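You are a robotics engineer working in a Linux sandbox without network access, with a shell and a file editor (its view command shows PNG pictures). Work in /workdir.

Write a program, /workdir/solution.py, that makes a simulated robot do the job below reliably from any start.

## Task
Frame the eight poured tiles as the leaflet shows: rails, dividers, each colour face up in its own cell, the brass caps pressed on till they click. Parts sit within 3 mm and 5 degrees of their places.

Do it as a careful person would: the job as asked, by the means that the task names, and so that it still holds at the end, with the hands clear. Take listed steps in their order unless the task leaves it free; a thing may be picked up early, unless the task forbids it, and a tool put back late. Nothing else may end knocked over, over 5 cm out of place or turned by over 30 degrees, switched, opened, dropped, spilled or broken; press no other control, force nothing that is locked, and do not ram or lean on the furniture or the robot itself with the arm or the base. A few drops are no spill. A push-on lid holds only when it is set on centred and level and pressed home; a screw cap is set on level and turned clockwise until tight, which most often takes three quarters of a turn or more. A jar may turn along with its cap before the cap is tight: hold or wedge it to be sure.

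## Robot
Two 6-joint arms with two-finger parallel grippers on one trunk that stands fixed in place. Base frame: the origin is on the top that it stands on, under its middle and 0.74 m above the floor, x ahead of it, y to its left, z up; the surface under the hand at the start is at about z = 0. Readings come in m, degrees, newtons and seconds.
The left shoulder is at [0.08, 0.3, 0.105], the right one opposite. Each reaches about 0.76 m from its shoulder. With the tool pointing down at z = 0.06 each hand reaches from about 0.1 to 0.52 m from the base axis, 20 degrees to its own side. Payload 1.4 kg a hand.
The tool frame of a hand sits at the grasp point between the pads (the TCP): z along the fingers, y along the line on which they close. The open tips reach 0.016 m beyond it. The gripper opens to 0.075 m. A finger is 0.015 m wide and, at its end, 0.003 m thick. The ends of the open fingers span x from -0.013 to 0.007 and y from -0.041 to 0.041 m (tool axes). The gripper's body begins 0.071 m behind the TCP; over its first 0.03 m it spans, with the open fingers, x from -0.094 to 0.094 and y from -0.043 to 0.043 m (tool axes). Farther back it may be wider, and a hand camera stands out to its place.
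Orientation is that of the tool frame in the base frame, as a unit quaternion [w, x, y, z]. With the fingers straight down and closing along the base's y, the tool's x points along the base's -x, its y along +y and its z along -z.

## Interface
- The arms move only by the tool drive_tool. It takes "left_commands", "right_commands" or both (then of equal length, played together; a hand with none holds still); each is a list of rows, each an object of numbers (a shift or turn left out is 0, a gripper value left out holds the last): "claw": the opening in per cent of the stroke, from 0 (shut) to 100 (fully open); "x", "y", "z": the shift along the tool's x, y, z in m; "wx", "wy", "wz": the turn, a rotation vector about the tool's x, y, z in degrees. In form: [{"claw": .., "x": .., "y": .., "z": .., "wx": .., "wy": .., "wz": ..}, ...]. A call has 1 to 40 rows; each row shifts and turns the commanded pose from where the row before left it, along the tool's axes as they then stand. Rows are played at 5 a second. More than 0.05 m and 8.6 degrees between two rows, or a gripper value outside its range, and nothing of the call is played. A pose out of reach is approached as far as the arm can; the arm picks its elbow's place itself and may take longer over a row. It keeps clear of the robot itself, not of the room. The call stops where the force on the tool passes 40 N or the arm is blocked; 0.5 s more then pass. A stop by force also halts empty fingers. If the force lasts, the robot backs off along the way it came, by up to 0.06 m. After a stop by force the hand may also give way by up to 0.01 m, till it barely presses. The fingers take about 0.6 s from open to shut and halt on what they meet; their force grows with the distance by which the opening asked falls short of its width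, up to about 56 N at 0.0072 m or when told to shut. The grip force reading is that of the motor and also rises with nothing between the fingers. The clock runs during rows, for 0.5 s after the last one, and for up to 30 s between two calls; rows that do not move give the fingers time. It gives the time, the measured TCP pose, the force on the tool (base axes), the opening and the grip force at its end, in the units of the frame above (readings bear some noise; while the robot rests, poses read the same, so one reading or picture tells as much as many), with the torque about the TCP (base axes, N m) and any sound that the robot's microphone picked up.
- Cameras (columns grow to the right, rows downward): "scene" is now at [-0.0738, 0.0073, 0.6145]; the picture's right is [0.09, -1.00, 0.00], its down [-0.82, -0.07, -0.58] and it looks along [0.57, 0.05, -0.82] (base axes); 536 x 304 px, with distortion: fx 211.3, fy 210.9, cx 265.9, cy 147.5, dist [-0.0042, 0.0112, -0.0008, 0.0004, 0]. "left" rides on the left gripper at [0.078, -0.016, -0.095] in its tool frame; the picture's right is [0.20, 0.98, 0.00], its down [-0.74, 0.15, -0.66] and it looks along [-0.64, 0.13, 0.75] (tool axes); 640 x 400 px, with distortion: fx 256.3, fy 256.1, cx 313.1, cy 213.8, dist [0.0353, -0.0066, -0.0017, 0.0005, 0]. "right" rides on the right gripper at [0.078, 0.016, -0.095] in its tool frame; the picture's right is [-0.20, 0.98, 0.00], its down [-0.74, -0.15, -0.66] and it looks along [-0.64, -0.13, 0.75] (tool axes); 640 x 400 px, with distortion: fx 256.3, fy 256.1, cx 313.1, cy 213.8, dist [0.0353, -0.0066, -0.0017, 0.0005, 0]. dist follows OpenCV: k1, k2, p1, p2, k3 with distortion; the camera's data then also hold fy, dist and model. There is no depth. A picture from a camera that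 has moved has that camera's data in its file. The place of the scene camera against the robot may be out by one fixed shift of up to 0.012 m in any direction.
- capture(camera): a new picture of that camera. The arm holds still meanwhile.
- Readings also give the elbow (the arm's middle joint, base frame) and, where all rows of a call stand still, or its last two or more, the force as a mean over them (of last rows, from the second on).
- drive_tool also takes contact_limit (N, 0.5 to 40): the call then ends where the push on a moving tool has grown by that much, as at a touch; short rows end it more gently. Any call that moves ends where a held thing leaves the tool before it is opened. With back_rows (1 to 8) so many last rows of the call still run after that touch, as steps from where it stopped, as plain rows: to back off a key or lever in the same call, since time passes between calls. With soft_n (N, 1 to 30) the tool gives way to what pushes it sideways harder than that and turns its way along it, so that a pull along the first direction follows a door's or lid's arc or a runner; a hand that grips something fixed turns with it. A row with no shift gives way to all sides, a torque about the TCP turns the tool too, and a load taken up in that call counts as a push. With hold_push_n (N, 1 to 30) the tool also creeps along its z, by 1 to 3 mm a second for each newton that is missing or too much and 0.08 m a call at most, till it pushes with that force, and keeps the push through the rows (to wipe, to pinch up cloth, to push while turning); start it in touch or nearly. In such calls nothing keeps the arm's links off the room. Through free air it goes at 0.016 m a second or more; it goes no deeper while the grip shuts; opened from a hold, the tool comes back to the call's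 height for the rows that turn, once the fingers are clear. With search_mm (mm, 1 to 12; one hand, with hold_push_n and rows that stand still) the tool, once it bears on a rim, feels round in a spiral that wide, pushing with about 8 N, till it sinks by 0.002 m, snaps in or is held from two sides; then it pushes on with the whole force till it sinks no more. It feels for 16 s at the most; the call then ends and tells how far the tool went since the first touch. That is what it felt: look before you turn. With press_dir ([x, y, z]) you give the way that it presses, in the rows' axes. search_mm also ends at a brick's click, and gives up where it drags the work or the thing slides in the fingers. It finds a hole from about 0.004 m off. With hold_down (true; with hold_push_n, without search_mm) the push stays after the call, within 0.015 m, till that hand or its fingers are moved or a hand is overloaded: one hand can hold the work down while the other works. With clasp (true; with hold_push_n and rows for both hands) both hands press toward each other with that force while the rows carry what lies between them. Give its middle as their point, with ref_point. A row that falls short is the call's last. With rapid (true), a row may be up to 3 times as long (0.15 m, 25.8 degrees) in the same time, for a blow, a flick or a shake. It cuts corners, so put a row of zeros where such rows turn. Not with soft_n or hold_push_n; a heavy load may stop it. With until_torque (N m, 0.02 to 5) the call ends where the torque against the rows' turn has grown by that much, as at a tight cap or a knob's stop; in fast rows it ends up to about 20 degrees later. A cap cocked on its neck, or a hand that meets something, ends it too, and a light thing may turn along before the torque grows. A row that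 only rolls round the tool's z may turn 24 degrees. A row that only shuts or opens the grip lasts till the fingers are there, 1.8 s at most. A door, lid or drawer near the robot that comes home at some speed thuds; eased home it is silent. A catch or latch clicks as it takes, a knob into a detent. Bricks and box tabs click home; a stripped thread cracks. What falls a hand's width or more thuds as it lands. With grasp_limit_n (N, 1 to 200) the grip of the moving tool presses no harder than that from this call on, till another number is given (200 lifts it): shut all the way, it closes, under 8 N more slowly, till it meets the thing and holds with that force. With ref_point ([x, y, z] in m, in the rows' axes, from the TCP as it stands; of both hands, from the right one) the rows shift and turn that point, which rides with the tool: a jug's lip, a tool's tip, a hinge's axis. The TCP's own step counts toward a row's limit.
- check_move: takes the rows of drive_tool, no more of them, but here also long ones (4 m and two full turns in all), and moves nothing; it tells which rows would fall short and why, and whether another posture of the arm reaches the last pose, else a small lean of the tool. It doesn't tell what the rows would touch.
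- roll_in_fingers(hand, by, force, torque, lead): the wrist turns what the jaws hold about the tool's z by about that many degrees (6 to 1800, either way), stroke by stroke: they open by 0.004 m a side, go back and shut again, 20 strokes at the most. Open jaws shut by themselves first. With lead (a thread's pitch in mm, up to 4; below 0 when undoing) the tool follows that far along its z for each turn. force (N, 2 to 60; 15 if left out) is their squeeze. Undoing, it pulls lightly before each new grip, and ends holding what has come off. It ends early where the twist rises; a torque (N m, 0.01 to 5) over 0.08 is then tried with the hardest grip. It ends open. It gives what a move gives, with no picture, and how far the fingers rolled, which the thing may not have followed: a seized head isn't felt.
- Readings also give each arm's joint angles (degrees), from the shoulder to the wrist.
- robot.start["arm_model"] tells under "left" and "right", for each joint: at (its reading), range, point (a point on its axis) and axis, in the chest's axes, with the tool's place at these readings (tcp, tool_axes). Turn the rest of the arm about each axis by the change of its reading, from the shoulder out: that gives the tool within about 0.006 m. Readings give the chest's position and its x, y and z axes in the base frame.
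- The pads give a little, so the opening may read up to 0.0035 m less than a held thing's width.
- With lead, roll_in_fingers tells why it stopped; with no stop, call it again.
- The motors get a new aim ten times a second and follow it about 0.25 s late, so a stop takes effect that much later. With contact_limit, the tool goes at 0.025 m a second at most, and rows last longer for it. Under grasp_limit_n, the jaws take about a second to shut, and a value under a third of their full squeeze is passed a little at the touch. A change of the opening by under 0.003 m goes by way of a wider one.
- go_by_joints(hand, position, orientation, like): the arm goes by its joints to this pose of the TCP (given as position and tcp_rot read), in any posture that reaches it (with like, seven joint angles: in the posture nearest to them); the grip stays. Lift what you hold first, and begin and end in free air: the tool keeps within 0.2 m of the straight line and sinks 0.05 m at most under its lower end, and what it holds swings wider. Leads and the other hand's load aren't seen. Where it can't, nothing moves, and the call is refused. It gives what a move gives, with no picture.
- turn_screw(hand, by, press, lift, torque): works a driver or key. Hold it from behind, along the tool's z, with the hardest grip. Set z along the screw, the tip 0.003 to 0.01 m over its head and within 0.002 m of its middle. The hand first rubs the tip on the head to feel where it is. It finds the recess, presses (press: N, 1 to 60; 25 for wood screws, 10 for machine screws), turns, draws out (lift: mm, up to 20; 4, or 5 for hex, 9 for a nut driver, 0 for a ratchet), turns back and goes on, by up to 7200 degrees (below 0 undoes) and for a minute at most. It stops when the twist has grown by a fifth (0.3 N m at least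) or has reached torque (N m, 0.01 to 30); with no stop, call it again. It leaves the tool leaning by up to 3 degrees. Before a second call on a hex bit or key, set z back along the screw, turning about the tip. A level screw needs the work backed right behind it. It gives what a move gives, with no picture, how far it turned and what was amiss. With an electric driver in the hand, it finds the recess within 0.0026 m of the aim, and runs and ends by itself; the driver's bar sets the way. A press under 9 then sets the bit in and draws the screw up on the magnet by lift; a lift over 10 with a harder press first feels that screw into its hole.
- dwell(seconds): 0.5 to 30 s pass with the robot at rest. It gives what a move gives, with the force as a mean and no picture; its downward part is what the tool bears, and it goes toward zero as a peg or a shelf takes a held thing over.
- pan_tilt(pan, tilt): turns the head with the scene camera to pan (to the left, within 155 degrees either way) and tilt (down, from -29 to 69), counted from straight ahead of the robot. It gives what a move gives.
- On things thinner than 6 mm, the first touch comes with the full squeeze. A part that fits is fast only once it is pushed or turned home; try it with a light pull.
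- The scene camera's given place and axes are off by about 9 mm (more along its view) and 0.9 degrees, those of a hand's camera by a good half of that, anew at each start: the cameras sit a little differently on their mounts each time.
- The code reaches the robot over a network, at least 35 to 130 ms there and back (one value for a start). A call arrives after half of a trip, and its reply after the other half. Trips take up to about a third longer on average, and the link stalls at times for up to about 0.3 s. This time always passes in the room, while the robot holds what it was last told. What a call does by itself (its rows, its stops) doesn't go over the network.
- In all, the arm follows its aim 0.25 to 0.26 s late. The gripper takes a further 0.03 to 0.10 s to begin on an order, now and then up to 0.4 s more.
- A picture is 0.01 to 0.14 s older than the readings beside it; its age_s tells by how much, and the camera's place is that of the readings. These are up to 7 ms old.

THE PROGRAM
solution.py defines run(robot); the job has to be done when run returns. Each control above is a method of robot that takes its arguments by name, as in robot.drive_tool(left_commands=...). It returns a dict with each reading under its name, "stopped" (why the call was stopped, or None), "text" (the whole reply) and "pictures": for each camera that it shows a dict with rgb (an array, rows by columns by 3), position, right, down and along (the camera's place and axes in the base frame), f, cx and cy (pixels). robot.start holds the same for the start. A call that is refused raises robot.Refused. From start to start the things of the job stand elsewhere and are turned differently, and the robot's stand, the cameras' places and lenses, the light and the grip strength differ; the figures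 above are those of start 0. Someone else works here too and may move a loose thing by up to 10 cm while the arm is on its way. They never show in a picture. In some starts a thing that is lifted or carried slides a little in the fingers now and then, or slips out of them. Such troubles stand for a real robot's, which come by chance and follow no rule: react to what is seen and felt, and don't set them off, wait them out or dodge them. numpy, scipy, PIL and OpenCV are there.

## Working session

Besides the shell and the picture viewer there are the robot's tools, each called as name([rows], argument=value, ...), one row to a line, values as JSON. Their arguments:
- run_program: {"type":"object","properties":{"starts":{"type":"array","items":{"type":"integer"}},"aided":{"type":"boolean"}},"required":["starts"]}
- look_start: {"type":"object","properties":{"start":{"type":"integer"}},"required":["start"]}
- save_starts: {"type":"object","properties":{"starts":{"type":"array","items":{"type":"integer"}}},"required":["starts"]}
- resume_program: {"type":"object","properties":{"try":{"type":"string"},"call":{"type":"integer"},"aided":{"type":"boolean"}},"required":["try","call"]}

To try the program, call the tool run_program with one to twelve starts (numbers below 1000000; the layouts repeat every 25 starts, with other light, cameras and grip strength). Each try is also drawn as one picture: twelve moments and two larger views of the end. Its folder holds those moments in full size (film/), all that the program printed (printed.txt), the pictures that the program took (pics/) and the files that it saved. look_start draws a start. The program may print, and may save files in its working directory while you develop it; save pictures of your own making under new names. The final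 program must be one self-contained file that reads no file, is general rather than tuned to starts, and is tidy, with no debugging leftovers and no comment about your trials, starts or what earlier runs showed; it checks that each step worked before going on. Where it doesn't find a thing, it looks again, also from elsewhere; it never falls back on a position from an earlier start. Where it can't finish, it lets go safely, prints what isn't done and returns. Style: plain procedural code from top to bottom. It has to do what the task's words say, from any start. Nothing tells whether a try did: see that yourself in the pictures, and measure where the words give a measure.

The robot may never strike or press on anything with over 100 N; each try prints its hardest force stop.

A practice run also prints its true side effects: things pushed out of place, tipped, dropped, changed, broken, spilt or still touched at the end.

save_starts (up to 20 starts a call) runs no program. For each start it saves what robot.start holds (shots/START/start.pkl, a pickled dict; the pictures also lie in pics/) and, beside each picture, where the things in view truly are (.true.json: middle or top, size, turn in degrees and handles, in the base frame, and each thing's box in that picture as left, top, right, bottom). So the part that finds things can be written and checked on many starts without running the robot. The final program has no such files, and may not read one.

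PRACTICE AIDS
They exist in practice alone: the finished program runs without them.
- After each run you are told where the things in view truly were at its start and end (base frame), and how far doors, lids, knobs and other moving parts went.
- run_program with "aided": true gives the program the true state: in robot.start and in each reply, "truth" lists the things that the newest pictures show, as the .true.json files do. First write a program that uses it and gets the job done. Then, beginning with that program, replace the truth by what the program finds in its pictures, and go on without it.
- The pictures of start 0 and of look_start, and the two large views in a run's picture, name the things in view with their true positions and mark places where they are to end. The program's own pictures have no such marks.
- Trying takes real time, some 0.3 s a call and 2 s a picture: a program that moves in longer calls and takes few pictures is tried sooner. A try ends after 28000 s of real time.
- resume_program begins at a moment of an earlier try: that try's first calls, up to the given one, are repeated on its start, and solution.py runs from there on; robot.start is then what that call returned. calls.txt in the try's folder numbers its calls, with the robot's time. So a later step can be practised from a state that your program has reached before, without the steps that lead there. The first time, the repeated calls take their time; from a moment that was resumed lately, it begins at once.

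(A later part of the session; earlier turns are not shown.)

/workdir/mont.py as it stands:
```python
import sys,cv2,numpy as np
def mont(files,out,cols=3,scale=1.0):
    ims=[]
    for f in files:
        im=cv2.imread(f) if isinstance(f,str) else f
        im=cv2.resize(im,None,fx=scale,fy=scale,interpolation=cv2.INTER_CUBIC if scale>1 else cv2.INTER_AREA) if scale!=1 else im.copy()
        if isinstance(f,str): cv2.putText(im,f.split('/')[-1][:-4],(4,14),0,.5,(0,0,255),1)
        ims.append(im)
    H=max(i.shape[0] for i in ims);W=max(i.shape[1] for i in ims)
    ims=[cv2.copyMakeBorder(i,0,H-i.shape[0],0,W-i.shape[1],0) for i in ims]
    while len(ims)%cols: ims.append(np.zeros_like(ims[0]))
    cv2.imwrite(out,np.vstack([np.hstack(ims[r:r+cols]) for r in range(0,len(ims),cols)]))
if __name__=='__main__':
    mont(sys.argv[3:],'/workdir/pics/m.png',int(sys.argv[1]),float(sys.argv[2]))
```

```bash
cd /workdir; cat src/p8_skills.py src/p9_run.py
```

```text
# ---------------------------------------------------------------- picking

def corners_of(kind):
    return HALF[kind] * [(x, y, -1) for x in (-1, 1) for y in (-1, 1)]


def is_seen(thing):
    return thing["samples"] >= 4 and thing["agreement"] > 0.4 and thing["ends"] > 0.3


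def is_gripped(hand, kind):
    return -3.5 * MM < opening_of(hand) - 2 * HALF[kind][1] < 2.5 * MM


def working_opening(thing, frame):
    """How far the fingers may open around a thing with the tool at this pose."""
    narrow = 2 * (HALF[thing["kind"]][1] + FINGER_GAP)
    balls = hand_balls(narrow)
    near = (distance_to(obstacles(thing)[2:], apply(frame, balls[:, :3])) - balls[:, 3]).min()
    return narrow + 2 * np.clip((near - FINGER_GAP) / 2, 0, 3 * MM)


def lower(hand, goal, pace, force):
    """Lowers the tool to a pose, or till it touches. Friction may pass for a touch, so it goes on while it sinks."""
    for attempt in range(4):
        height = tool_pose(hand)[2, 3]
        glide(hand, goal, pace, contact_limit=force)
        if tool_pose(hand)[2, 3] < goal[2, 3] + 1.5 * MM or attempt and tool_pose(hand)[2, 3] > height - MM:
            return


def go_over(thing, plan):
    set_claw(plan["hand"], 2 * HALF[thing["kind"]][1] + 0.022)
    travel(plan["hand"], above(plan["hand"], thing["pose"] @ plan["grasp"], 0.05))
    loosen(thing["slot"], spread((1, 1, 0), (0, 0, 1)))
    take_stock(look(plan["hand"]))


def approach(thing, place, away=None):
    """Goes over a thing with a plan that still fits after a close look, and gives that plan; None if there is none."""
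    hands = HANDS
    for _ in range(4):
        plan, before = choose_plan(thing, place, hands, away), thing["pose"]
        if np.isinf(plan["cost"]) and hands != HANDS:
            plan = choose_plan(thing, place, HANDS, away)
        if np.isinf(plan["cost"]):
            hands = HANDS
            peer_at(before[:3, 3])
        else:
            hands = (plan["hand"],)
            go_over(thing, plan)
            if not is_seen(thing):
                thing["state"] = "lost"
            elif thing["state"] == "loose" and is_near(before, thing["pose"], 4, 4):
                return plan
        if thing["state"] == "lost":
            raise Failed(f"the {thing['kind']} is not where it was")
    return None


def pinched(kind, frame):
    """A thing's pose in the tool's frame once the fingers have squared it up between them."""
    across = max((frame @ twins(kind))[:, :3, 1], key=lambda axis: axis[1])
    return pose(frame[:3, 3] * (1, 0, 1), turn(np.cross(across, Y)) @ frame[:3, :3])


def grip(thing, plan):
    """Goes down from over a thing and shuts the fingers on it."""
    hand, kind = plan["hand"], thing["kind"]
    lift = HALF[kind][2] - apply(plan["grasp"], FINGER_BALLS[:2, :3])[:, 2].min() + 6 * MM
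    set_claw(hand, working_opening(thing, thing["pose"] @ plan["grasp"]))
    follow(hand, [above(hand, thing["pose"] @ plan["grasp"], lift)], 0.5)
    look(hand)
    if not is_seen(thing):
        thing["state"] = "lost"
        raise Failed(f"the {kind} is not under the fingers")
    goal = thing["pose"] @ plan["grasp"]
    glide(hand, true_chain(world[hand], above(hand, goal, lift - 3 * MM))[0])
    lower(hand, goal, 0.1, 12)
    if not is_near(tool_pose(hand), goal, (4, 4, 3), 3):
        raise Failed(f"the fingers did not get down around the {kind}")
    frame = inverse(tool_pose(hand)) @ thing["pose"]
    set_claw(hand, 0)
    if not is_gripped(hand, kind):
        thing["state"] = "lost"
        raise Failed(f"the fingers missed the {kind}")
    thing.update(state=hand, pose=pinched(kind, frame), usual=0.75)
    forget(thing["slot"], spread(0.05, 0.05))
    loosen_grip(thing, spread((0.6, 0.3, 0.5), (0.5, 0.6, 0.5)))


def check_load(hand):
    """Looks how the held thing sits in the fingers, since it may have slid. The fingers hide most of a cap."""
    thing = held_by(hand)
    if not is_gripped(hand, thing["kind"]):
        raise Failed(f"the {thing['kind']} slipped out")
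    along, down = (0.2, 0.2) if thing["kind"] == "cap" else (0.6, 0.6) if thing["kind"] in TILES else (0.6, 0.2)
    loosen_grip(thing, spread((along, 0.05, down), (0.05, 0.6, 0.05)))
    view = look(hand)
    if thing["kind"] != "cap":
        if thing["agreement"] < max(thing["usual"] - 0.2, 0.55) or not is_seen(thing):
            refit(view, thing, grip_doubt(thing, spread((4, 0.6, 3), (1, 7, 1))))
        thing["usual"] = thing["agreement"]
        if thing["agreement"] < 0.35:
            raise Failed(f"the {thing['kind']} is not seen in the fingers")


# ---------------------------------------------------------------- setting down

def let_go(hand):
    thing = held_by(hand)
    thing.update(pose=pose_of(thing), state="loose")
    set_claw(hand, working_opening(thing, tool_pose(hand)))
    rise(hand, 0.04)


def put_down(hand, spot_pose, grasp):
    """Lays the held thing on a free spot."""
    thing = held_by(hand)
    travel(hand, above(hand, spot_pose @ grasp, 0.03))
    look(hand)
    lower(hand, shifted(spot_pose @ grasp, -2 * MM * Z), 0.1, 8)
    let_go(hand)
    lay(thing, flat_pose(*thing["pose"][:2, 3], spot_pose[2, 3], yaw_of(thing["pose"])), 3, 3)


def set_aside(hand):
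    """Lays the held thing on the nearest free spot, as it sits in the fingers."""
    thing = held_by(hand)
    spots, grasp = free_spots(thing), inverse(thing["pose"])
    spots = (spots[:, None] @ twins(thing["kind"])).reshape(-1, 4, 4)
    costs = strain(hand, spots @ grasp, thing["kind"], 0.012, obstacles(thing))
    costs = costs + 10 * np.linalg.norm(spots[:, :3, 3] - pose_of(thing)[:3, 3], axis=1)
    if not np.isfinite(costs).any():
        raise Failed(f"there is no room for the {thing['kind']}")
    put_down(hand, spots[costs.argmin()], grasp)


def target_of(thing, place):
    """Where a thing belongs. The parts that it has to fit between count as they really sit."""
    goal = world["board"]["pose"] @ place
    shifts, weights = np.zeros(3), np.full(3, 1e-6)
    for other in standing(thing)[2:]:
        touching = distance_to([other], apply(goal, np.vstack([spine(thing["kind"]), HALF[thing["kind"]] * (X, -X, Y, -Y)])))
        if other["state"] == "set" and other["kind"] not in TILES + ("cap",) and touching.min() < 4 * MM:
            own = inverse(world["board"]["pose"] @ other["place"])
            error = apply(other["pose"] @ own, goal[None, :3, 3])[0] - goal[:3, 3]
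            binds = np.abs(other["pose"][:3, 1]) + 4 * (thing["kind"] == "short divider" and other["kind"] == "long divider")
            shifts, weights = shifts + error * binds, weights + binds
    if thing["kind"].endswith("rail") or thing["kind"] == "cap":
        return goal
    return shifted(goal, shifts / weights * (1, 1, 0))


def miss_of(thing, frame):
    """How far the lower corners of a thing are from those of a pose."""
    return apply(pose_of(thing), corners_of(thing["kind"])) - apply(frame, corners_of(thing["kind"]))


def tool_for(thing, place, shift):
    """The tool's pose at which the held thing is this far from its place."""
    return shifted(target_of(thing, place), shift) @ inverse(thing["pose"])


def sink(thing, place, goal):
    """Lowers the tool toward a pose, and gives the heights of the held thing's corners over its seat."""
    lower(thing["state"], goal, 0.06, 6)
    jolt_board()
    loosen_grip(thing, spread((0.3, 0, 0.3), (0, 1.5, 0)))
    check_load(thing["state"])
    return miss_of(thing, target_of(thing, place))[:, 2]


def over_seat(thing, place, depth):
    """The pose straight below the tool at which the held thing would be this far under its seat."""
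    return shifted(tool_pose(thing["state"]), -Z * (miss_of(thing, target_of(thing, place))[:, 2].mean() + depth))


def wiggle(thing, place, size):
    """Rubs the held thing round its place in growing circles, bearing down lightly, so that it finds the way in."""
    hand, shares = thing["state"], np.linspace(0, 1, 37)
    middle = tool_for(thing, place, Z * miss_of(thing, target_of(thing, place))[:, 2].mean())
    circles = size * (0.45 + 0.55 * shares) * np.exp(2j * np.pi * (3 * shares + world["random"].random()))
    shifts = np.c_[circles.real, circles.imag, -(1.5 + 2 * shares) * MM]
    trace(hand, shifted(middle, np.vstack([shifts, shifts[-1] * Z])), 0.05, contact_limit=20)


def press(thing, place):
    """Presses a cap down, harder each time. Tells whether it has clicked or is seen to be home."""
    clicks = world["clicks"]
    for force in (14, 20, 28):
        glide(thing["state"], over_seat(thing, place, 0.02), 0.05, contact_limit=force)
        if world["clicks"] > clicks:
            return True
    return (np.abs(pose_of(thing) - target_of(thing, place))[:3, 3] < np.array([2.5, 2.5, 0.8]) * MM).all()


def hover(thing, place, shift):
    """Brings the held thing this far from its place. The joints' friction may leave it short, so it tries again."""
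    hand = thing["state"]
    for _ in range(3):
        glide(hand, tool_for(thing, place, shift))
        if is_near(tool_pose(hand), tool_for(thing, place, shift), (1.2, 1.2, 2.5), 1):
            break
    check_load(hand)


def is_in(kind, heights, attempt):
    """Whether the heights of a held thing's corners over its seat tell that it has gone in."""
    return max(heights.mean(), heights.max() - 3.5 * MM) < (4.5 if kind == "cap" else 2.5 + 0.15 * attempt) * MM


def off_line(place):
    """How far the long divider is from the board's middle line where a short one is to cross it."""
    crossing = (world["board"]["pose"] @ place)[None, :3, 3]
    return abs(apply(inverse(world["long divider"]["pose"]), crossing)[0, 1])


def insert(thing, place):
    """Lowers the held thing into its place. Where it catches, it is rubbed about, or lifted and aimed anew."""
    hand, kind, clicks = thing["state"], thing["kind"], world["clicks"]
    entry, bias = (ENTRY[kind] + 3) * MM, np.zeros(3)
    travel(hand, above(hand, tool_for(thing, place, bias), entry + 0.011))
    check_load(hand)
    for attempt in range(8):
        hover(thing, place, bias + Z * entry)
        heights, last = sink(thing, place, tool_for(thing, place, bias - 3 * MM * Z)), np.inf
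        bias -= 0.5 * np.clip(miss_of(thing, target_of(thing, place)).mean(0), -3 * MM, 3 * MM) * (1, 1, 0)
        # Rubbing shoves the loose dividers about, so a tile is aimed anew a few times first.
        while not is_in(kind, heights, attempt) and heights.mean() < last - 1.5 * MM and (attempt > 3 or kind not in TILES):
            last = heights.mean()
            wiggle(thing, place, (3 + 0.2 * attempt) * MM)
            heights = sink(thing, place, over_seat(thing, place, 3 * MM))
        if world["clicks"] > clicks and kind == "cap":
            return
        if is_in(kind, heights, attempt) and (kind != "cap" or press(thing, place)):
            return
        rise(hand, max(entry - heights.min(), 2 * MM), 0.15)
        if kind == "short divider" and off_line(place) > 1.4 * MM:
            raise Failed("the long divider has shifted")
    world[hand]["awkward"].append(tool_pose(hand))
    raise Failed(f"the {kind} does not go in")


def off_centre(thing, place):
    """How far a tile is from the middle of its play, or the long divider's notches are from the middle line."""
    frame = inverse(world["board"]["pose"] @ place) @ pose_of(thing)
    if thing["kind"] in TILES:
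        return np.linalg.norm(frame[:2, 3])
    return np.abs(apply(frame, np.outer((-0.064, 0.064), X))[:, 1]).max()


def centre(thing, place):
    """Nudges the held thing to the middle of its play."""
    for attempt in range(20):
        if off_centre(thing, place) < ((1.2 if thing["kind"] in TILES else 0.4) + 0.02 * attempt) * MM:
            return
        glide(thing["state"], shifted(world["board"]["pose"] @ place, Z * MM) @ inverse(thing["pose"]))
        jolt_board()
        check_load(thing["state"])


def adjust(thing):
    """Takes hold of a part in the frame and centres it without lifting it out."""
    place = thing["place"]
    plan = make_plan(thing, place)
    if np.isfinite(plan["cost"]):
        go_over(thing, plan)
        grip(thing, plan)
        try:
            check_load(plan["hand"])
            centre(thing, place)
        finally:
            let_go(plan["hand"])
            sits_well(plan["hand"], thing, place)


def set_in(thing, plan):
    """Sets the held thing in its place. A rail is pushed outward on its pegs, to leave room for the dividers."""
    hand, place, kind = plan["hand"], plan["place"], thing["kind"]
    insert(thing, place)
    if kind.endswith("rail"):
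        away = world["board"]["pose"][:3, :3] @ np.sign(place[:3, 3] * (1, 1, 0))
        glide(hand, shifted(tool_pose(hand), 3.5 * MM * away))
        jolt_board()
    if kind == "long divider":
        centre(thing, place)
    let_go(hand)
    if not sits_well(hand, thing, place):
        raise Failed(f"the {kind} does not sit right")


def sits_well(hand, thing, place):
    """Looks whether a thing lies in its place, and notes it as set if so. A bar is looked at from the side."""
    tie(thing, place, world["board"], spread((0.7, 0.7, 0.2), (0.2, 0.1, 0.03 / HALF[thing["kind"]][0])))
    thing["place"] = place
    set_claw(hand, STROKE)
    if HALF[thing["kind"]][0] > 0.05:
        joints = view_over(hand, thing["pose"][:3, 3], 0.11, thing["pose"][:3, 1])
        if joints is not None:
            travel(hand, joints)
    view = take_stock(look(hand))
    if thing["kind"] != "cap":
        if not is_seen(thing) or thing["worse half"] < 0.6:
            refit(view, thing, np.diag(spread(3, (3, 0.3 / HALF[thing["kind"]][0], 2)) ** 2), 4 * MM)
        misses = np.abs(miss_of(thing, world["board"]["pose"] @ place))
        if not is_seen(thing) or misses[:, 2].max() > 2.5 * MM or misses.mean(0).max() > 2.8 * MM:
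            thing["state"] = "loose"
    return thing["state"] == "set"


# ---------------------------------------------------------------- the job

def loose(kind):
    return [thing for thing in standing() if thing["kind"] == kind and thing["state"] == "loose"]


def carry(thing, plan):
    """Takes a thing from under the hand to its place or to a spot on the way."""
    grip(thing, plan)
    rise(plan["hand"], 0.035)
    check_load(plan["hand"])
    if "place" in plan:
        set_in(thing, plan)
    else:
        put_down(plan["hand"], plan["spot"], plan["grasp"])


def make_room(thing, place):
    """Moves a loose part that is in the way of taking a thing."""
    other = blocker_of(thing, place)
    plan = other and approach(other, dict(open_places())[other["kind"]], thing)
    if not plan:
        raise Failed(f"there is no way to take the {thing['kind']}")
    carry(other, plan)


def bring(kind, place):
    """Fills one place with a part of this kind."""
    if kind == "short divider" and off_line(place) > MM:
        adjust(world["long divider"])
    if lost(kind):
        search(kind, lost(kind)[0]["pose"][:3, 3])
    if not loose(kind):
        raise Failed(f"a {kind} can't be found")
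    thing = min(loose(kind), key=lambda thing: min(make_plan(thing, place)["cost"], 20) - 30 * (
        distance_to([world["nest"]], thing["pose"][:3, 3] * (1, 1, 0)) < 0))
    for _ in range(4):
        plan = approach(thing, place)
        if plan:
            carry(thing, plan)
        else:
            make_room(thing, place)
        if thing["state"] == "set":
            return
    raise Failed(f"the {kind} did not get near its place")


def recover():
    """Gets both hands free and clear after a step has failed."""
    for hand in HANDS:
        thing = held_by(hand)
        if thing and not is_gripped(hand, thing["kind"]):
            thing.update(pose=pose_of(thing), state="lost")
            set_claw(hand, 2 * HALF[thing["kind"]][1] + 0.01)
        if tool_pose(hand)[2, 3] < 0.06:
            rise(hand, 0.03)
        if held_by(hand):
            set_aside(hand)


def open_places():
    filled = [thing for thing in standing()[2:] if thing["state"] == "set"]
    return [(kind, place) for places in STEPS for kind, place in places if not any(
        thing["kind"] == kind and np.allclose(thing["place"][:3, 3], place[:3, 3]) for thing in filled)]


def look_over():
    """Looks the full frame over from close by, and centres the tiles that their neighbours have pushed aside."""
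    tiles = [thing for thing in standing() if thing["kind"] in TILES]
    for tile in tiles:
        loosen(tile["slot"], spread((0.5, 0.5, 0), (0, 0, 0.5)))
    for point in apply(world["board"]["pose"], np.outer((0.065, -0.065), Y)):
        any(glance(hand, point, 0.12) for hand in sorted(HANDS, key=is_parked))
    for tile in tiles:
        if tile["state"] == "set" and off_centre(tile, tile["place"]) > 2.3 * MM:
            adjust(tile)


def work():
    """Fills the places in order, then looks the frame over. A step that fails is tried again, a few times."""
    failures, checked = 0, False
    while open_places() or not checked:
        try:
            if failures:
                recover()
            if open_places():
                bring(*open_places()[0])
            else:
                look_over()
                checked = True
            failures = 0
        except (Failed, world["robot"].Refused) as trouble:
            failures += 1
            if failures > 8:
                raise
            print(f"Trying again: {trouble}")


def run(robot):
    set_up(robot)
    try:
        survey()
        work()
    except (Failed, robot.Refused) as trouble:
        print(f"Stopped: {trouble}. Not in place: {', '.join(kind for kind, _ in open_places())}")
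    try:
        recover()
        park(HANDS)
    except (Failed, robot.Refused) as trouble:
        print(f"The hands may not be clear: {trouble}")
```

```bash
cd /workdir; cat dev/rec.py; cat lg.sh; cat show.py; cat build.py; sed -n 1,80p dev/dv.py
```

```text
# development wrapper: logs calls, draws overlays, saves the state for resuming
import pickle,copy,traceback,functools
LOG=open('log.txt','w');RAW=open('raw.pkl','wb')
def say(*a):
    print(f"[{Rec.n} {world['reply'].get('clock',0):.0f}s]",*a,file=LOG,flush=True)
class Rec:
    n=0;truth=[]
    def __init__(s,robot): s.r=robot;s.start=robot.start;s.Refused=robot.Refused
    def __getattr__(s,name):
        def f(**k):
            Rec.n+=1;r=getattr(s.r,name)(**k)
            if name!='capture': pickle.dump((Rec.n,name,k,{a:b for a,b in r.items() if a not in('pictures','truth','text')},{h:world[h]['aim'] for h in HANDS if h in world},sys._getframe(3).f_code.co_name,sys._getframe(5).f_code.co_name),RAW);RAW.flush()
            if name=='capture': Rec.truth=r.get('truth') or []
            if name=='drive_tool':
                h='left' if 'left_commands' in k else 'right';R=k[h+'_commands'];o={a:b for a,b in k.items() if 'commands' not in a and a!='press_dir'}
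                extra={a:b for a,b in r.items() if not a.startswith(('left_','right_','chest','head','text','truth','pictures','clock','stopped in','stops so')) and b and 'allow' not in a}
                if 'changed by as much' in extra.get('stopped',''): extra['stopped']='TOUCH'
                if o or extra or VERBOSE: say('drive',h[0],len(R),f"{np.linalg.norm([sum(x.get(c,0) for x in R) for c in 'xyz'])*1000:.1f}",*o.values(),'F',r[h+'_contact_force'],'op',r[h+'_opening'],extra or '')
            return r
        return f
VERBOSE=False
def save_state(tag):
    pickle.dump((Rec.n,{k:v for k,v in world.items() if k!='robot'}),open(f'state_{Rec.n:04d}_{tag}.pkl','wb'))
def errs(th):
    T=[t for t in Rec.truth if kind_of(t['name'])==th['kind']]
    if not T or th['state']=='lost': return ''
    P=pose_of(th);t=min(T,key=lambda t:np.linalg.norm(P[:3,3]-t['centre']));s=symmetry(th['kind'])/DEG
    return f"true z {t['centre'][2]*1000:.0f} t{t['tilt']}"
_study=study
def study(view):
    pickle.dump(({'truth':Rec.truth,**{k:v for k,v in view.items() if k not in('image','chances')}},{k:v for k,v in world.items() if k not in('robot','bare','room','reply')}),open(f'view_{Rec.n:04d}.pkl','wb'))
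    H=[t for t in world['things'] if t['state']==view['camera']];P0=H and H[0]['pose'];C0=camera_pose(view)
    ok=_study(view)
    bad=[f"{t['kind']}:{t['samples']}:{t['agreement']:.2f}" for t in world['things'] if t['state']!='lost' and t.get('samples',0)>15 and t['agreement']<.5]
    s=f"cam {np.linalg.norm(gap(C0,camera_pose(view))[:3])*1000:.1f}"
    if H:
        t=H[0];s+=f" held {t['samples']}:{t['agreement']:.2f}:{t['ends']:.2f} slid {np.round(gap(P0,t['pose'])/spread(1,1),1)[[0,2,4]]}"
        if CUR.get('place') is not None:
            g=gap(target_of(t,CUR['place']),pose_of(t))/spread(1,1)
            if np.abs(g[:2]).max()<20: s+=f" off {np.round(g,1)} {errs(t)}"
    say('study',view['camera'][0],'' if ok else 'UNMATCHED',f"{view['agreement']:.2f}",s,bad or '')
    cv2.imwrite(f"v{Rec.n:04d}.jpg",draw(view,1 if view['camera']!='scene' else 2),[cv2.IMWRITE_JPEG_QUALITY,90])
    return ok
CUR={}
def hook(name,before=None,after=None):
    f=globals()[name]
    def g(*a,**k):
        if before: before(*a,**k)
        r=f(*a,**k)
        if after: after(r,*a,**k)
        return r
    globals()[name]=g
hook('bring',lambda kind,place:(CUR.clear(),say('=== BRING',kind,place[:2,3]*1000),save_state('bring')))
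hook('choose_plan',after=lambda p,t,*a:say('plan',t['kind'],np.round(t['pose'][:2,3]*1000),desc(p),np.round(p['spot'][:3,3]*1000) if 'spot' in p else ''))
hook('set_in',lambda t,p:(CUR.update(place=p['place']),world.update(cur=(t,p)),save_state('set')))
hook('sits_well',after=lambda r,h,t,p:say('SITS',r,t['samples'],round(t['agreement'],2),round(t['worse half'],2),round(t['ends'],2),np.round(gap(world['board']['pose']@p,t['pose'])/spread(1,1),1),errs(t)))
hook('refit',lambda v,t,*n:CUR.update(P=t['pose'],a=t['agreement']),lambda r,v,t,*n:say('REFIT',t['kind'],round(CUR['a'],2),round(t['agreement'],2),np.round(gap(CUR['P'],t['pose'])/spread(1,1),1)))
hook('pinched',lambda k,f:say('pinch',np.round(f[:3,3]*1000,1),'op',[opening_of(h) for h in HANDS]))
hook('wiggle',lambda t,p,s:say('WIGGLE',round(s*1000,1)))
hook('adjust',lambda t:(CUR.update(place=t['place']),say('ADJUST',t['kind'],round(off_centre(t,t['place'])*1000,1))))
hook('look_over',after=lambda r:say('FINAL',[round(float(np.linalg.norm((inverse(world['board']['pose']@t['place'])@t['pose'])[:2,3])*1000),1) for t in standing()[2:] if 'place' in t]))
hook('make_room',lambda t,p:say('MAKEROOM',t['kind']))
hook('peer_at',lambda p:say('PEER',p*1000))
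hook('search',lambda k,p:say('SEARCH',k,p*1000))
MAXFAIL=8
def dev_run(robot,body,state=None):
    t0=time.time();robot=Rec(robot)
    try:
        if state:
            Rec.n,w=pickle.load(open(state,'rb'));world.update(w,robot=robot);world.setdefault('clicks',0)
            for h in HANDS: world[h].setdefault('awkward',[])
            for t in world['things']: t.setdefault('ends',1)
        else: set_up(robot)
        body()
    except Exception:
        say(traceback.format_exc());_print(traceback.format_exc()[-150:])
    save_state('end');say('real',time.time()-t0)
_print=print
def print(*a,**k):
    if 'file' in k: return _print(*a,**k)
    say('PRINT',*a);Rec.fails=getattr(Rec,'fails',0)+1
    if Rec.fails>MAXFAIL: raise RuntimeError('too many failures')
#!/bin/bash
# lg.sh run from to : compact log between call numbers
awk -v a=$2 -v b=$3 '{n=substr($1,2)+0} n>=a&&n<=b' runs/$1*/log.txt | sed -E 's/ +/ /g; s/\[ /[/g; s/ \]/]/g; s/study //; s/drive /d/; s/^\[([0-9]+) [0-9]+s\]/\1/; s/\{.stopped.: .TOUCH.\}/TOUCH/; s/([0-9])\.0?([] ,])/\1\2/g' | cut -c1-${4:-170}
exec(open('dev/dv.py').read())
# show.py run scale cols x0 y0 x1 y1 n...
run,sc,cols=sys.argv[1],float(sys.argv[2]),int(sys.argv[3]);x0,y0,x1,y1=map(int,sys.argv[4:8]);ims=[];k=int(np.ceil(sc))
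for n in sys.argv[8:]:
    raw=n.endswith('r');pre=n.endswith('p');n=int(n.rstrip('rp'))
    v=load_view(glob.glob(f'runs/{run}*/view_{n:04d}.pkl')[0])
    if not pre and not raw: study(v)
    im=cv2.resize(v['rgb'][...,::-1],None,fx=k,fy=k,interpolation=cv2.INTER_CUBIC) if raw else draw(v,k)
    im=cv2.resize(im[y0*k:y1*k,x0*k:x1*k],None,fx=sc/k,fy=sc/k,interpolation=cv2.INTER_AREA);cv2.putText(im,str(n),(3,15),0,.5,(255,255,255));ims.append(im)
mont(ims,'pics/m.png',cols,1)
import glob
s=''.join(open(f).read() for f in sorted(glob.glob('/workdir/src/p*.py')))
open('/workdir/solution.py','w').write(s);compile(s,'s','exec');print(len(s.splitlines()),'lines, longest',max(map(len,s.splitlines())))
import pickle,sys,time,glob,os
for f in sorted(glob.glob('/workdir/src/p*.py')): exec(compile(open(f).read(),f,'exec'))
sys.path.insert(0,'/workdir')
from mont import mont
np.set_printoptions(precision=2,suppress=True,linewidth=220)
class Fake:
    def __init__(s,start): s.start=start
def kind_of(n): return {'corner cap':'cap','long frame rail':'long rail','short frame rail':'short rail'}.get(n,n.split()[0] if 'poured tile' in n else n)
def draw(view,sc=2,pts=True):
    im=cv2.resize(view['rgb'][...,::-1],None,fx=sc,fy=sc,interpolation=cv2.INTER_CUBIC);B=bodies_in(view)
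    S,off,q=match_edges(view,B,3,1)
    for u,g in zip(project(view,S[:,:3]),(q>.45)&(np.abs(off)<1.2)): cv2.circle(im,tuple(np.round(((u+.5)*sc-.5)*8).astype(int)),8 if sc>1 else 6,(0,200,0) if g else (255,0,255),-1,cv2.LINE_AA,3)
    return im
def ortho(view,z=.008,res=.002,img=None,x=(-.02,.74),y=(.85,-.65)):
    xs,ys=np.meshgrid(np.arange(x[1],x[0],-res),np.arange(y[0],y[1],-res),indexing='ij')
    P=np.stack([xs,ys,xs*0+z],-1);return sample(view['image'] if img is None else img,project(view,apply(inverse(camera_pose(view)),P)))
def use_truth(truths,sh=.5,an=.5):
    for t in {tuple(t['centre']):t for L in truths for t in L}.values():
        th=[a for a in world['things'] if a['kind']==kind_of(t['name']) and a['state']=='lost']
        if th: lay(th[0],flat_pose(*t['centre'],t['yaw']*DEG),sh,an);th[0]['t']=t
def labels(v):
    chance_of(v,'table');C=dict(COLOURS,table=(200,200,200),other=(0,0,0),white=(255,255,255),grey=(0,255,255),cream=(255,255,0),brass=(255,0,255))
    return (sum(c[...,None]*np.array(C[k]) for k,c in v['chances'].items() if k in C)*(.5+.5*v['clear'][...,None])).astype(np.uint8)[...,::-1]
def desc(p):
    if not np.isfinite(p['cost']): return 'NONE'
    g=p['grasp'];z=g[:3,2];x=g[:3,0];y=g[:3,1]
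    return f"{p['hand'][0]}{'R' if 'spot' in p else ''} c{p['cost']:.1f} p{np.degrees(np.arcsin(-x[2])):.0f}"+(f" r{np.degrees(np.arcsin(y[2])):.0f}" if abs(y[2])>.01 else '')
def mapimg():
    im=np.dstack([(np.clip(world['room']*2000+128,0,255)).astype(np.uint8)]*3);im[world['room']<0,2]=200
    for a in standing(): cv2.polylines(im,[footprint(a,MAP_CORNER,0)],True,(255,0,0))
    y=int((world['nest']['pose'][1,3]+1.2)/CELL);return im[50:500,y-320:y+320][::-1,::-1].copy()
def why(t,hand,rough=False,lift=.012):
    k=t['kind'];tools,costs=grasps(k,rough);F=(t['pose']@twins(k)@tools[:,None]).reshape(-1,4,4)
    j,room=solve(world[hand],np.stack([F,shifted(F,Z*lift)]));c=clearances(hand,j[0],hand_balls(2*(HALF[k][1]+FINGER_GAP)),obstacles(t))
    room=room.min(0)/DEG;ok=room>1.5
    print(k,hand,t['pose'][:2,3]*1000,'ik ok',ok.sum(),'best room',room.max().round(1),*([f'near {c[1][ok].max()*1000:.1f} around {c[2][ok].max()*1000:.1f}'] if ok.any() else []))
import json
def load_pic(f):
    j=json.load(open(f[:-4]+'.json'));j['rgb']=cv2.imread(f)[...,::-1].copy();return j
def freefit(view,bodies,n=1,firm=spread(8,3),stages=((10,2),(6,1),(4,1),(3,1),(3,1)),w=2):
    # the first n bodies move together (step in the camera's frame)
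    off=np.zeros(6);Fm=np.diag(firm**-2.);c=pose(bodies[0][1][:3,3])
    for reach,scale in stages:
        M=c@step(off)@inverse(c);B=[(s,M@f,u) for s,f,u in bodies[:n]]+[(s,f,None) for s,f,u in bodies[n:]]
        S,m,q=match_edges(view,B,reach,scale);sl=edge_slopes(view,S,c);ch=np.zeros(6)
        for width in np.geomspace(reach,w,6):
            W=sl.T*edge_weights(q,m-sl@ch,width,scale);ch=np.linalg.solve(W@sl+Fm,W@m-Fm@off)
        off=off+ch
    return c@step(off)@inverse(c),S,m-sl@ch,q,B

def load_view(f):
    v,w=pickle.load(open(f,'rb'));world.update(w)
    for h in HANDS: world[h].setdefault('awkward',[])
    d=os.path.dirname(f);n=int(f[-8:-4]);S=sorted(glob.glob(d+'/state_*'));S=[x for x in S if int(x.split('state_')[1][:4])<=n][-1:] or S[:1]
    world['long divider']=world['things'][10];w=pickle.load(open(S[0],'rb'))[1];world.update(bare=w['bare'],room=w['room'],reply=w['reply'])
    v['image']=evenly_lit(v);return v
```

run_program(starts=[107,108,109,110,103,105], aided=true)

```text
start 107: the program ran to its end; ended at 2141 s after 1243 calls; force stops 0; side effects: frame short is still touched; picture: runs/022_start107/film.png
truly, at the start (base frame, m): long frame rail middle [0.512, 0.105, 0.006], turned -90.0 degrees; short frame rail middle [0.1, -0.054, 0.006], turned 97.0 degrees; long frame rail middle [0.244, 0.053, 0.006], turned -94.0 degrees; short frame rail middle [0.265, -0.179, 0.006], turned 6.0 degrees; long divider middle [0.284, -0.263, 0.005], turned -2.0 degrees; short divider middle [0.62, -0.156, 0.005], turned 74.0 degrees; short divider middle [0.445, -0.161, 0.005], turned -92.0 degrees; short divider middle [0.532, -0.13, 0.005], turned -145.0 degrees; teal poured tile middle [0.555, 0.45, 0.01],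 turned -121.0 degrees; gold poured tile middle [0.109, 0.1, 0.01], turned 87.0 degrees; cream poured tile middle [0.496, 0.365, 0.01], turned -33.0 degrees; green poured tile middle [0.318, 0.302, 0.01], turned 171.0 degrees; blue poured tile middle [0.275, 0.445, 0.01], turned 156.0 degrees; purple poured tile middle [0.397, 0.393, 0.01], turned 166.0 degrees; pink poured tile middle [0.222, 0.295, 0.01], turned -147.0 degrees; red poured tile middle [0.391, 0.303, 0.01], turned -92.0 degrees
truly, at the end (base frame, m): long frame rail middle [0.433, 0.076, 0.019], turned -90.0 degrees; short frame rail middle [0.363, 0.209, 0.022], turned -180.0 degrees; long frame rail middle [0.294, 0.076, 0.019], turned -90.0 degrees; short frame rail middle [0.363, -0.059, 0.037], turned 0.0 degrees; long divider middle [0.284, -0.263, 0.005], turned -2.0 degrees; short divider middle [0.62, -0.156, 0.005], turned 74.0 degrees; short divider middle [0.445, -0.161, 0.005], turned -92.0 degrees; short divider middle [0.532, -0.13, 0.005], turned -145.0 degrees; teal poured tile middle [0.555, 0.45, 0.01], turned -121.0 degrees; gold poured tile middle [0.109, 0.1, 0.01], turned 87.0 degrees; cream poured tile middle [0.496, 0.365, 0.01], turned -33.0 degrees; green poured tile middle [0.318, 0.302, 0.01], turned 171.0 degrees; blue poured tile middle [0.275, 0.445, 0.01], turned 156.0 degrees; purple poured tile middle [0.397, 0.393, 0.01], turned 166.0 degrees; pink poured tile middle [0.222, 0.295, 0.01], turned -147.0 degrees; red poured tile middle [0.391, 0.303, 0.01], turned -92.0 degrees
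work
    print(f"Trying again: {trouble}")
    ~~~~~^^^^^^^^^^^^^^^^^^^^^^^^^^^^
  File "<string>", line 82, in print
RuntimeError: too many failures

start 108: the program ran to its end; ended at 883 s after 359 calls; force stops 0; side effects: none; picture: runs/022_start108/film.png
truly, at the start (base frame, m): long frame rail middle [0.51, 0.025, 0.006], turned -90.0 degrees; short frame rail middle [0.116, 0.108, 0.006], turned -88.0 degrees; long frame rail middle [0.214, -0.012, 0.006], turned -89.0 degrees; short frame rail middle [0.284, -0.24, 0.006], turned 9.0 degrees; long divider middle [0.369, -0.326, 0.005], turned -6.0 degrees; short divider middle [0.655, -0.222, 0.005], turned 148.0 degrees; short divider middle [0.113, -0.143, 0.005], turned 160.0 degrees; short divider middle [0.672, -0.338, 0.005], turned -161.0 degrees; teal poured tile middle [0.43, 0.386, 0.01], turned 70.0 degrees; gold poured tile middle [0.607, 0.368, 0.01], turned -6.0 degrees; cream poured tile middle [0.389, 0.24, 0.01], turned -12.0 degrees; green poured tile middle [0.231, 0.181, 0.01], turned -104.0 degrees; blue poured tile middle [0.291, 0.409, 0.01], turned 157.0 degrees; purple poured tile middle [0.488, 0.254, 0.01], turned -76.0 degrees; pink poured tile middle [0.04, 0.143, 0.01], turned 115.0 degrees; red poured tile middle [0.273, 0.263, 0.01], turned -120.0 degrees
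truly, at the end (base frame, m): long frame rail middle [0.294, 0.026, 0.019], turned -90.0 degrees; short frame rail middle [0.363, 0.159, 0.019], turned 0.0 degrees; long frame rail middle [0.432, 0.026, 0.019], turned -90.0 degrees; short frame rail middle [0.362, -0.108, 0.019], turned 0.0 degrees; long divider middle [0.369, -0.326, 0.005], turned -6.0 degrees; short divider middle [0.655, -0.222, 0.005], turned 148.0 degrees; short divider middle [0.113, -0.143, 0.005], turned 160.0 degrees; short divider middle [0.672, -0.338, 0.005], turned -161.0 degrees; teal poured tile middle [0.43, 0.386, 0.01], turned 70.0 degrees; gold poured tile middle [0.607, 0.368, 0.01], turned -6.0 degrees; cream poured tile middle [0.389, 0.24, 0.01], turned -12.0 degrees; green poured tile middle [0.231, 0.181, 0.01], turned -104.0 degrees; blue poured tile middle [0.291, 0.409, 0.01], turned 157.0 degrees; purple poured tile middle [0.488, 0.254, 0.01], turned -76.0 degrees; pink poured tile middle [0.04, 0.143, 0.01], turned 115.0 degrees; red poured tile middle [0.273, 0.263, 0.01], turned -120.0 degrees
work
    print(f"Trying again: {trouble}")
    ~~~~~^^^^^^^^^^^^^^^^^^^^^^^^^^^^
  File "<string>", line 82, in print
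RuntimeError: too many failures

start 109: the program ran to its end; ended at 1116 s after 711 calls; force stops 0; side effects: none; picture: runs/022_start109/film.png
truly, at the start (base frame, m): long frame rail middle [0.509, 0.01, 0.006], turned -92.0 degrees; short frame rail middle [0.287, -0.158, 0.006], turned -10.0 degrees; long frame rail middle [0.236, 0.035, 0.006], turned -83.0 degrees; short frame rail middle [0.296, -0.22, 0.006], turned 5.0 degrees; long divider middle [0.358, -0.276, 0.005], turned 6.0 degrees; short divider middle [0.564, -0.313, 0.005], turned -175.0 degrees; short divider middle [0.376, -0.324, 0.005], turned -173.0 degrees; short divider middle [0.602, -0.224, 0.005], turned -123.0 degrees; teal poured tile middle [0.439, 0.309, 0.01], turned -3.0 degrees; gold poured tile middle [0.118, -0.032, 0.01], turned 141.0 degrees; cream poured tile middle [0.463, 0.223, 0.01], turned 4.0 degrees; green poured tile middle [0.352, 0.314, 0.01], turned 108.0 degrees; blue poured tile middle [0.155, 0.213, 0.01], turned -87.0 degrees; purple poured tile middle [0.475, 0.451, 0.01], turned -104.0 degrees; pink poured tile middle [0.264, 0.239, 0.01], turned -102.0 degrees; red poured tile middle [0.541, 0.341, 0.01], turned -163.0 degrees
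truly, at the end (base frame, m): long frame rail middle [0.294, 0.025, 0.019], turned -90.0 degrees; short frame rail middle [0.364, 0.159, 0.019], turned 0.0 degrees; long frame rail middle [0.433, 0.025, 0.019], turned -90.0 degrees; short frame rail middle [0.362, -0.108, 0.019], turned 0.0 degrees; long divider middle [0.362, 0.026, 0.018], turned 90.0 degrees; short divider middle [0.363, 0.09, 0.018], turned -179.0 degrees; short divider middle [0.362, -0.038, 0.018], turned 180.0 degrees; short divider middle [0.362, 0.026, 0.018], turned 180.0 degrees; teal poured tile middle [0.396, 0.122, 0.023], turned 0.0 degrees; gold poured tile middle [0.396, 0.059, 0.023], turned 0.0 degrees; cream poured tile middle [0.394, -0.005, 0.023], turned 90.0 degrees; green poured tile middle [0.395, -0.071, 0.023], turned 90.0 degrees; blue poured tile middle [0.33, 0.121, 0.023], turned 180.0 degrees; purple poured tile middle [0.33, 0.058, 0.023], turned -90.0 degrees; pink poured tile middle [0.33, -0.006, 0.023], turned 0.0 degrees; red poured tile middle [0.329, -0.07, 0.023], turned -180.0 degrees
ALL SET

start 110: the program ran to its end; ended at 957 s after 608 calls; force stops 0; side effects: none; picture: runs/022_start110/film.png
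truly, at the start (base frame, m): long frame rail middle [0.501, -0.066, 0.006], turned -90.0 degrees; short frame rail middle [0.133, -0.174, 0.006], turned -70.0 degrees; long frame rail middle [0.237, -0.121, 0.006], turned -92.0 degrees; short frame rail middle [0.273, -0.31, 0.006], turned 171.0 degrees; long divider middle [0.239, -0.408, 0.005], turned 20.0 degrees; short divider middle [0.402, -0.323, 0.005], turned -90.0 degrees; short divider middle [0.519, -0.283, 0.005], turned -164.0 degrees; short divider middle [0.592, -0.421, 0.005], turned -65.0 degrees; teal poured tile middle [0.317, 0.341, 0.01], turned 47.0 degrees; gold poured tile middle [0.445, 0.301, 0.01], turned -171.0 degrees; cream poured tile middle [0.584, 0.283, 0.01], turned 101.0 degrees; green poured tile middle [0.166, -0.012, 0.01], turned 118.0 degrees; blue poured tile middle [0.381, 0.181, 0.01], turned -171.0 degrees; purple poured tile middle [0.276, 0.148, 0.01], turned 109.0 degrees; pink poured tile middle [0.071, 0.097, 0.01], turned 36.0 degrees; red poured tile middle [0.219, 0.274, 0.01], turned -12.0 degrees
truly, at the end (base frame, m): long frame rail middle [0.294, -0.075, 0.019], turned -90.0 degrees; short frame rail middle [0.363, -0.208, 0.019], turned 180.0 degrees; long frame rail middle [0.433, -0.074, 0.019], turned -90.0 degrees; short frame rail middle [0.363, 0.059, 0.019], turned -180.0 degrees; long divider middle [0.364, -0.075, 0.018], turned 90.0 degrees; short divider middle [0.364, -0.011, 0.018], turned 0.0 degrees; short divider middle [0.364, -0.139, 0.018], turned 179.0 degrees; short divider middle [0.364, -0.075, 0.018], turned 0.0 degrees; teal poured tile middle [0.396, 0.022, 0.023], turned 90.0 degrees; gold poured tile middle [0.397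, -0.042, 0.023], turned -90.0 degrees; cream poured tile middle [0.396, -0.107, 0.023], turned 90.0 degrees; green poured tile middle [0.397, -0.171, 0.023], turned 0.0 degrees; blue poured tile middle [0.331, 0.02, 0.023], turned 180.0 degrees; purple poured tile middle [0.33, -0.043, 0.023], turned 180.0 degrees; pink poured tile middle [0.331, -0.107, 0.023], turned -180.0 degrees; red poured tile middle [0.33, -0.172, 0.023], turned 180.0 degrees
ALL SET

start 103: the program ran to its end; ended at 250 s after 102 calls; force stops 1, the hardest at 40 N; side effects: none; picture: runs/022_start103/film.png
truly, at the start (base frame, m): long frame rail middle [0.504, 0.055, 0.006], turned -89.0 degrees; short frame rail middle [0.212, -0.173, 0.006], turned -15.0 degrees; long frame rail middle [0.225, 0.026, 0.006], turned -83.0 degrees; short frame rail middle [0.26, -0.242, 0.006], turned 1.0 degrees; long divider middle [0.343, -0.285, 0.005], turned 0.0 degrees; short divider middle [0.661, -0.278, 0.005], turned -175.0 degrees; short divider middle [0.442, -0.204, 0.005], turned -33.0 degrees; short divider middle [0.592, -0.175, 0.005], turned 179.0 degrees; teal poured tile middle [0.469, 0.386, 0.01], turned 56.0 degrees; gold poured tile middle [0.145, 0.247, 0.01], turned -175.0 degrees; cream poured tile middle [0.61, 0.364, 0.01], turned 157.0 degrees; green poured tile middle [0.229, 0.217, 0.01], turned -74.0 degrees; blue poured tile middle [0.405, 0.249, 0.01], turned -108.0 degrees; purple poured tile middle [0.484, 0.263, 0.01], turned -109.0 degrees; pink poured tile middle [0.326, 0.347, 0.01], turned -93.0 degrees; red poured tile middle [0.343, 0.475, 0.01], turned -42.0 degrees
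truly, at the end (base frame, m): long frame rail middle [0.359, 0.027, 0.019], turned -80.0 degrees; short frame rail middle [0.212, -0.173, 0.006], turned -15.0 degrees; long frame rail middle [0.431, 0.026, 0.019], turned -90.0 degrees; short frame rail middle [0.26, -0.242, 0.006], turned 1.0 degrees; long divider middle [0.343, -0.285, 0.005], turned 0.0 degrees; short divider middle [0.661, -0.278, 0.005], turned -175.0 degrees; short divider middle [0.442, -0.204, 0.005], turned -33.0 degrees; short divider middle [0.592, -0.175, 0.005], turned 179.0 degrees; teal poured tile middle [0.469, 0.386, 0.01], turned 56.0 degrees; gold poured tile middle [0.145, 0.247, 0.01], turned -175.0 degrees; cream poured tile middle [0.61, 0.364, 0.01], turned 157.0 degrees; green poured tile middle [0.229, 0.217, 0.01], turned -74.0 degrees; blue poured tile middle [0.405, 0.249, 0.01], turned -108.0 degrees; purple poured tile middle [0.484, 0.263, 0.01], turned -109.0 degrees; pink poured tile middle [0.326, 0.347, 0.01], turned -93.0 degrees; red poured tile middle [0.343, 0.475, 0.01], turned -42.0 degrees
.py", line 25, in make_room
    raise Failed(f"there is no way to take the {thing['kind']}")
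<run_path>.Failed: there is no way to take the long rail

start 105: the program ran to its end; ended at 965 s after 639 calls; force stops 0; side effects: none; picture: runs/022_start105/film.png
truly, at the start (base frame, m): long frame rail middle [0.507, -0.095, 0.006], turned -90.0 degrees; short frame rail middle [0.283, -0.272, 0.006], turned -13.0 degrees; long frame rail middle [0.165, -0.082, 0.006], turned -113.0 degrees; short frame rail middle [0.298, -0.329, 0.006], turned 0.0 degrees; long divider middle [0.174, -0.43, 0.005], turned 14.0 degrees; short divider middle [0.375, -0.432, 0.005], turned 174.0 degrees; short divider middle [0.439, -0.316, 0.005], turned -56.0 degrees; short divider middle [0.621, -0.382, 0.005], turned 84.0 degrees; teal poured tile middle [0.372, 0.211, 0.01], turned 27.0 degrees; gold poured tile middle [0.334, 0.126, 0.01], turned 109.0 degrees; cream poured tile middle [0.639, 0.264, 0.01], turned -170.0 degrees; green poured tile middle [0.374, 0.336, 0.01], turned 104.0 degrees; blue poured tile middle [0.278, 0.318, 0.01], turned 94.0 degrees; purple poured tile middle [0.463, 0.119, 0.01], turned -87.0 degrees; pink poured tile middle [0.195, 0.143, 0.01], turned -93.0 degrees; red poured tile middle [0.221, 0.226, 0.01], turned 133.0 degrees
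truly, at the end (base frame, m): long frame rail middle [0.432, -0.075, 0.019], turned -90.0 degrees; short frame rail middle [0.362, -0.209, 0.019], turned 0.0 degrees; long frame rail middle [0.293, -0.075, 0.019], turned -90.0 degrees; short frame rail middle [0.362, 0.058, 0.019], turned 0.0 degrees; long divider middle [0.363, -0.075, 0.018], turned 90.0 degrees; short divider middle [0.362, -0.138, 0.018], turned -180.0 degrees; short divider middle [0.363, -0.011, 0.018], turned 0.0 degrees; short divider middle [0.363, -0.074, 0.018], turned 179.0 degrees; teal poured tile middle [0.396, 0.02, 0.023], turned 0.0 degrees; gold poured tile middle [0.394, -0.044, 0.023], turned 180.0 degrees; cream poured tile middle [0.394, -0.107, 0.023], turned -180.0 degrees; green poured tile middle [0.395, -0.17, 0.023], turned 0.0 degrees; blue poured tile middle [0.33, 0.021, 0.023], turned 180.0 degrees; purple poured tile middle [0.33, -0.043, 0.023], turned 0.0 degrees; pink poured tile middle [0.329, -0.106, 0.023], turned 0.0 degrees; red poured tile middle [0.33, -0.173, 0.023], turned 0.0 degrees
ALL SET
```

```bash
cd /workdir; for s in 107 108 109 110 103 105; do echo "--- $s"; ./lg.sh 022_start$s 0 9999 130 | grep -E "PRINT|real|REFIT|SITS False|UNMATCHED|ADJUST|MAKEROOM|FINAL|PEER|SEARCH" | head -40; done
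```

```text
--- 107
41 PRINT Trying again: the long rail slipped out
42 SEARCH long rail [437.54 69.12 52.64]
99 REFIT long rail 0.56 0.99 [2.2 0.2 4.1 -0.8 4 0.5]
141 REFIT long rail 0.57 0.78 [-7 0.5 3.7 -1.6 3.3 0]
279 PRINT Trying again: the short rail does not go in
320 REFIT short rail 0.62 0.84 [-2.7 0.3 -4 0 -0.5 -0.2]
401 PRINT Trying again: the short rail does not go in
423 REFIT short rail 0.71 0.71 [0 0 0 0 0 0]
490 REFIT short rail 0.59 0.79 [0.3 0.4 2.4 0.7 4.9 -0.7]
539 PRINT Trying again: the short rail does not go in
564 REFIT short rail 0.64 0.64 [0 0 0 0 0 0]
579 REFIT short rail 0.62 0.86 [3.6 -0.2 -0.9 -0.9 -1.2 0.1]
667 PRINT Trying again: the short rail does not go in
780 PRINT Trying again: the short rail does not go in
992 PRINT Trying again: the short rail does not go in
1068 REFIT short rail 0.73 0.73 [0 0 0 0 0 0]
1116 PRINT Trying again: the short rail does not go in
1176 REFIT short rail 0.73 0.73 [0 0 0 0 0 0]
1243 PRINT Trying again: the short rail does not go in
1243 real 3882.2666466236115
--- 108
188 REFIT short rail 0.56 0.8 [1.4 -0.3 0.6 -1.2 2 1.2]
201 PRINT Trying again: the cap is not under the fingers
202 SEARCH cap [330.05 -160.39 6.53]
281 PEER [655.92 -16.32 6.5]
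284 PEER [655.92 -16.32 6.5]
286 PEER [655.92 -16.33 6.5]
289 PEER [655.92 -16.33 6.5]
291 r UNMATCHED 0.55 cam 0 
291 MAKEROOM cap
291 PRINT Trying again: there is no way to take the cap
291 PEER [655.92 -16.33 6.5]
294 PEER [655.92 -16.33 6.5]
297 PEER [655.92 -16.33 6.5]
300 PEER [655.92 -16.33 6.5]
302 MAKEROOM cap
302 PRINT Trying again: there is no way to take the cap
302 PEER [655.92 -16.33 6.5]
304 PEER [655.92 -16.33 6.5]
306 PEER [655.92 -16.33 6.5]
308 PEER [655.92 -16.33 6.5]
311 MAKEROOM cap
311 PRINT Trying again: there is no way to take the cap
311 PEER [655.93 -16.33 6.5]
313 PEER [655.92 -16.33 6.5]
315 r UNMATCHED 0.35 cam 0 
315 PEER [655.92 -16.33 6.5]
318 PEER [655.92 -16.33 6.5]
320 MAKEROOM cap
320 PRINT Trying again: there is no way to take the cap
320 PEER [655.92 -16.33 6.5]
322 PEER [655.92 -16.33 6.5]
324 PEER [655.92 -16.32 6.5]
327 PEER [655.92 -16.32 6.5]
329 MAKEROOM cap
329 PRINT Trying again: there is no way to take the cap
329 PEER [655.92 -16.32 6.5]
331 PEER [655.94 -16.33 6.5]
333 PEER [655.94 -16.33 6.5]
336 PEER [655.94 -16.33 6.5]
338 MAKEROOM cap
--- 109
172 REFIT short rail 0.74 0.74 [0 0 0 0 0 0]
404 ADJUST long divider 1.2
616 PRINT Trying again: the fingers did not get down around the blue
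699 REFIT red 0.48 0.48 [0 0 0 0 0 0]
710 FINAL [1.1, 0.5, 1, 1.4, 1, 0.7, 1.4, 1.7, 0.5, 0.7, 0.9, 0.5, 1.9, 2.1, 0.7, 1, 1, 0.7, 0.8, 1.5]
711 real 1955.7880322933197
--- 110
91 REFIT short rail 0.51 0.84 [0.5 0.1 1.5 -0.3 1.7 0.4]
591 ADJUST teal 2.6
607 FINAL [0.9, 0.5, 0.5, 0.8, 0.7, 1.9, 1.4, 1.2, 1.1, 1.5, 0.9, 0.8, 0.8, 2, 1.1, 2, 1.7, 1.1, 0.9, 1.6]
608 real 1667.4281175136566
--- 103
81 PRINT Trying again: the long rail slipped out
82 SEARCH long rail [298.12 30.8 54.54]
84 PEER [749.29 -434.58 6.01]
84 PEER [749.29 -434.58 6.01]
87 PEER [749.29 -434.58 6.01]
87 PEER [749.29 -434.58 6.01]
87 MAKEROOM long rail
87 PRINT Trying again: there is no way to take the long rail
87 PEER [749.29 -434.58 6.01]
87 PEER [749.29 -434.58 6.01]
87 PEER [749.29 -434.58 6.01]
87 PEER [749.29 -434.58 6.01]
87 MAKEROOM long rail
87 PRINT Trying again: there is no way to take the long rail
87 PEER [749.29 -434.58 6.01]
89 PEER [749.29 -434.58 6.01]
89 PEER [749.29 -434.58 6.01]
91 PEER [749.29 -434.58 6.01]
91 MAKEROOM long rail
91 PRINT Trying again: there is no way to take the long rail
91 PEER [749.29 -434.58 6.01]
91 PEER [749.29 -434.58 6.01]
93 PEER [749.29 -434.58 6.01]
93 PEER [749.29 -434.58 6.01]
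93 MAKEROOM long rail
93 PRINT Trying again: there is no way to take the long rail
93 PEER [749.29 -434.58 6.01]
93 PEER [749.29 -434.58 6.01]
93 PEER [749.29 -434.58 6.01]
94 PRINT Trying again: the right arm stopped: stopped in row 7 (right hand): the force on the tool passed its limit at 40 N (the r
94 PEER [749.29 -434.58 6.01]
94 PEER [749.29 -434.58 6.01]
96 PEER [749.29 -434.58 6.01]
98 PEER [756.69 -434.66 6.01]
100 MAKEROOM long rail
100 PRINT Trying again: there is no way to take the long rail
100 PEER [757.2 -433.01 6.01]
100 PEER [757.2 -433.01 6.01]
100 PEER [757.2 -433.01 6.01]
100 PEER [757.2 -433.01 6.01]
--- 105
202 PRINT Trying again: the right arm stopped: stopped in row 22 (right hand): the held thing left the tool; the commanded pose is
203 SEARCH cap [299.44 71.27 53.39]
340 REFIT short divider 0.02 0.86 [7.1 2.1 9.6 -0.4 -9.6 1.9]
341 PRINT Trying again: the right arm stopped: stopped in row 1 (right hand): the held thing left the tool; the commanded pose is 
343 SEARCH short divider [374.61 -353.65 27.11]
473 REFIT cream 0.29 0.29 [0 0 0 0 0 0]
473 PRINT Trying again: the cream is not seen in the fingers
638 FINAL [1.3, 0.8, 1.5, 0.9, 0.1, 1.2, 1, 0.4, 0.4, 0.5, 0.4, 0.8, 1.2, 0.5, 0.1, 0.9, 1.4, 0.5, 1.6, 2.2]
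639 real 1668.148652791977
```

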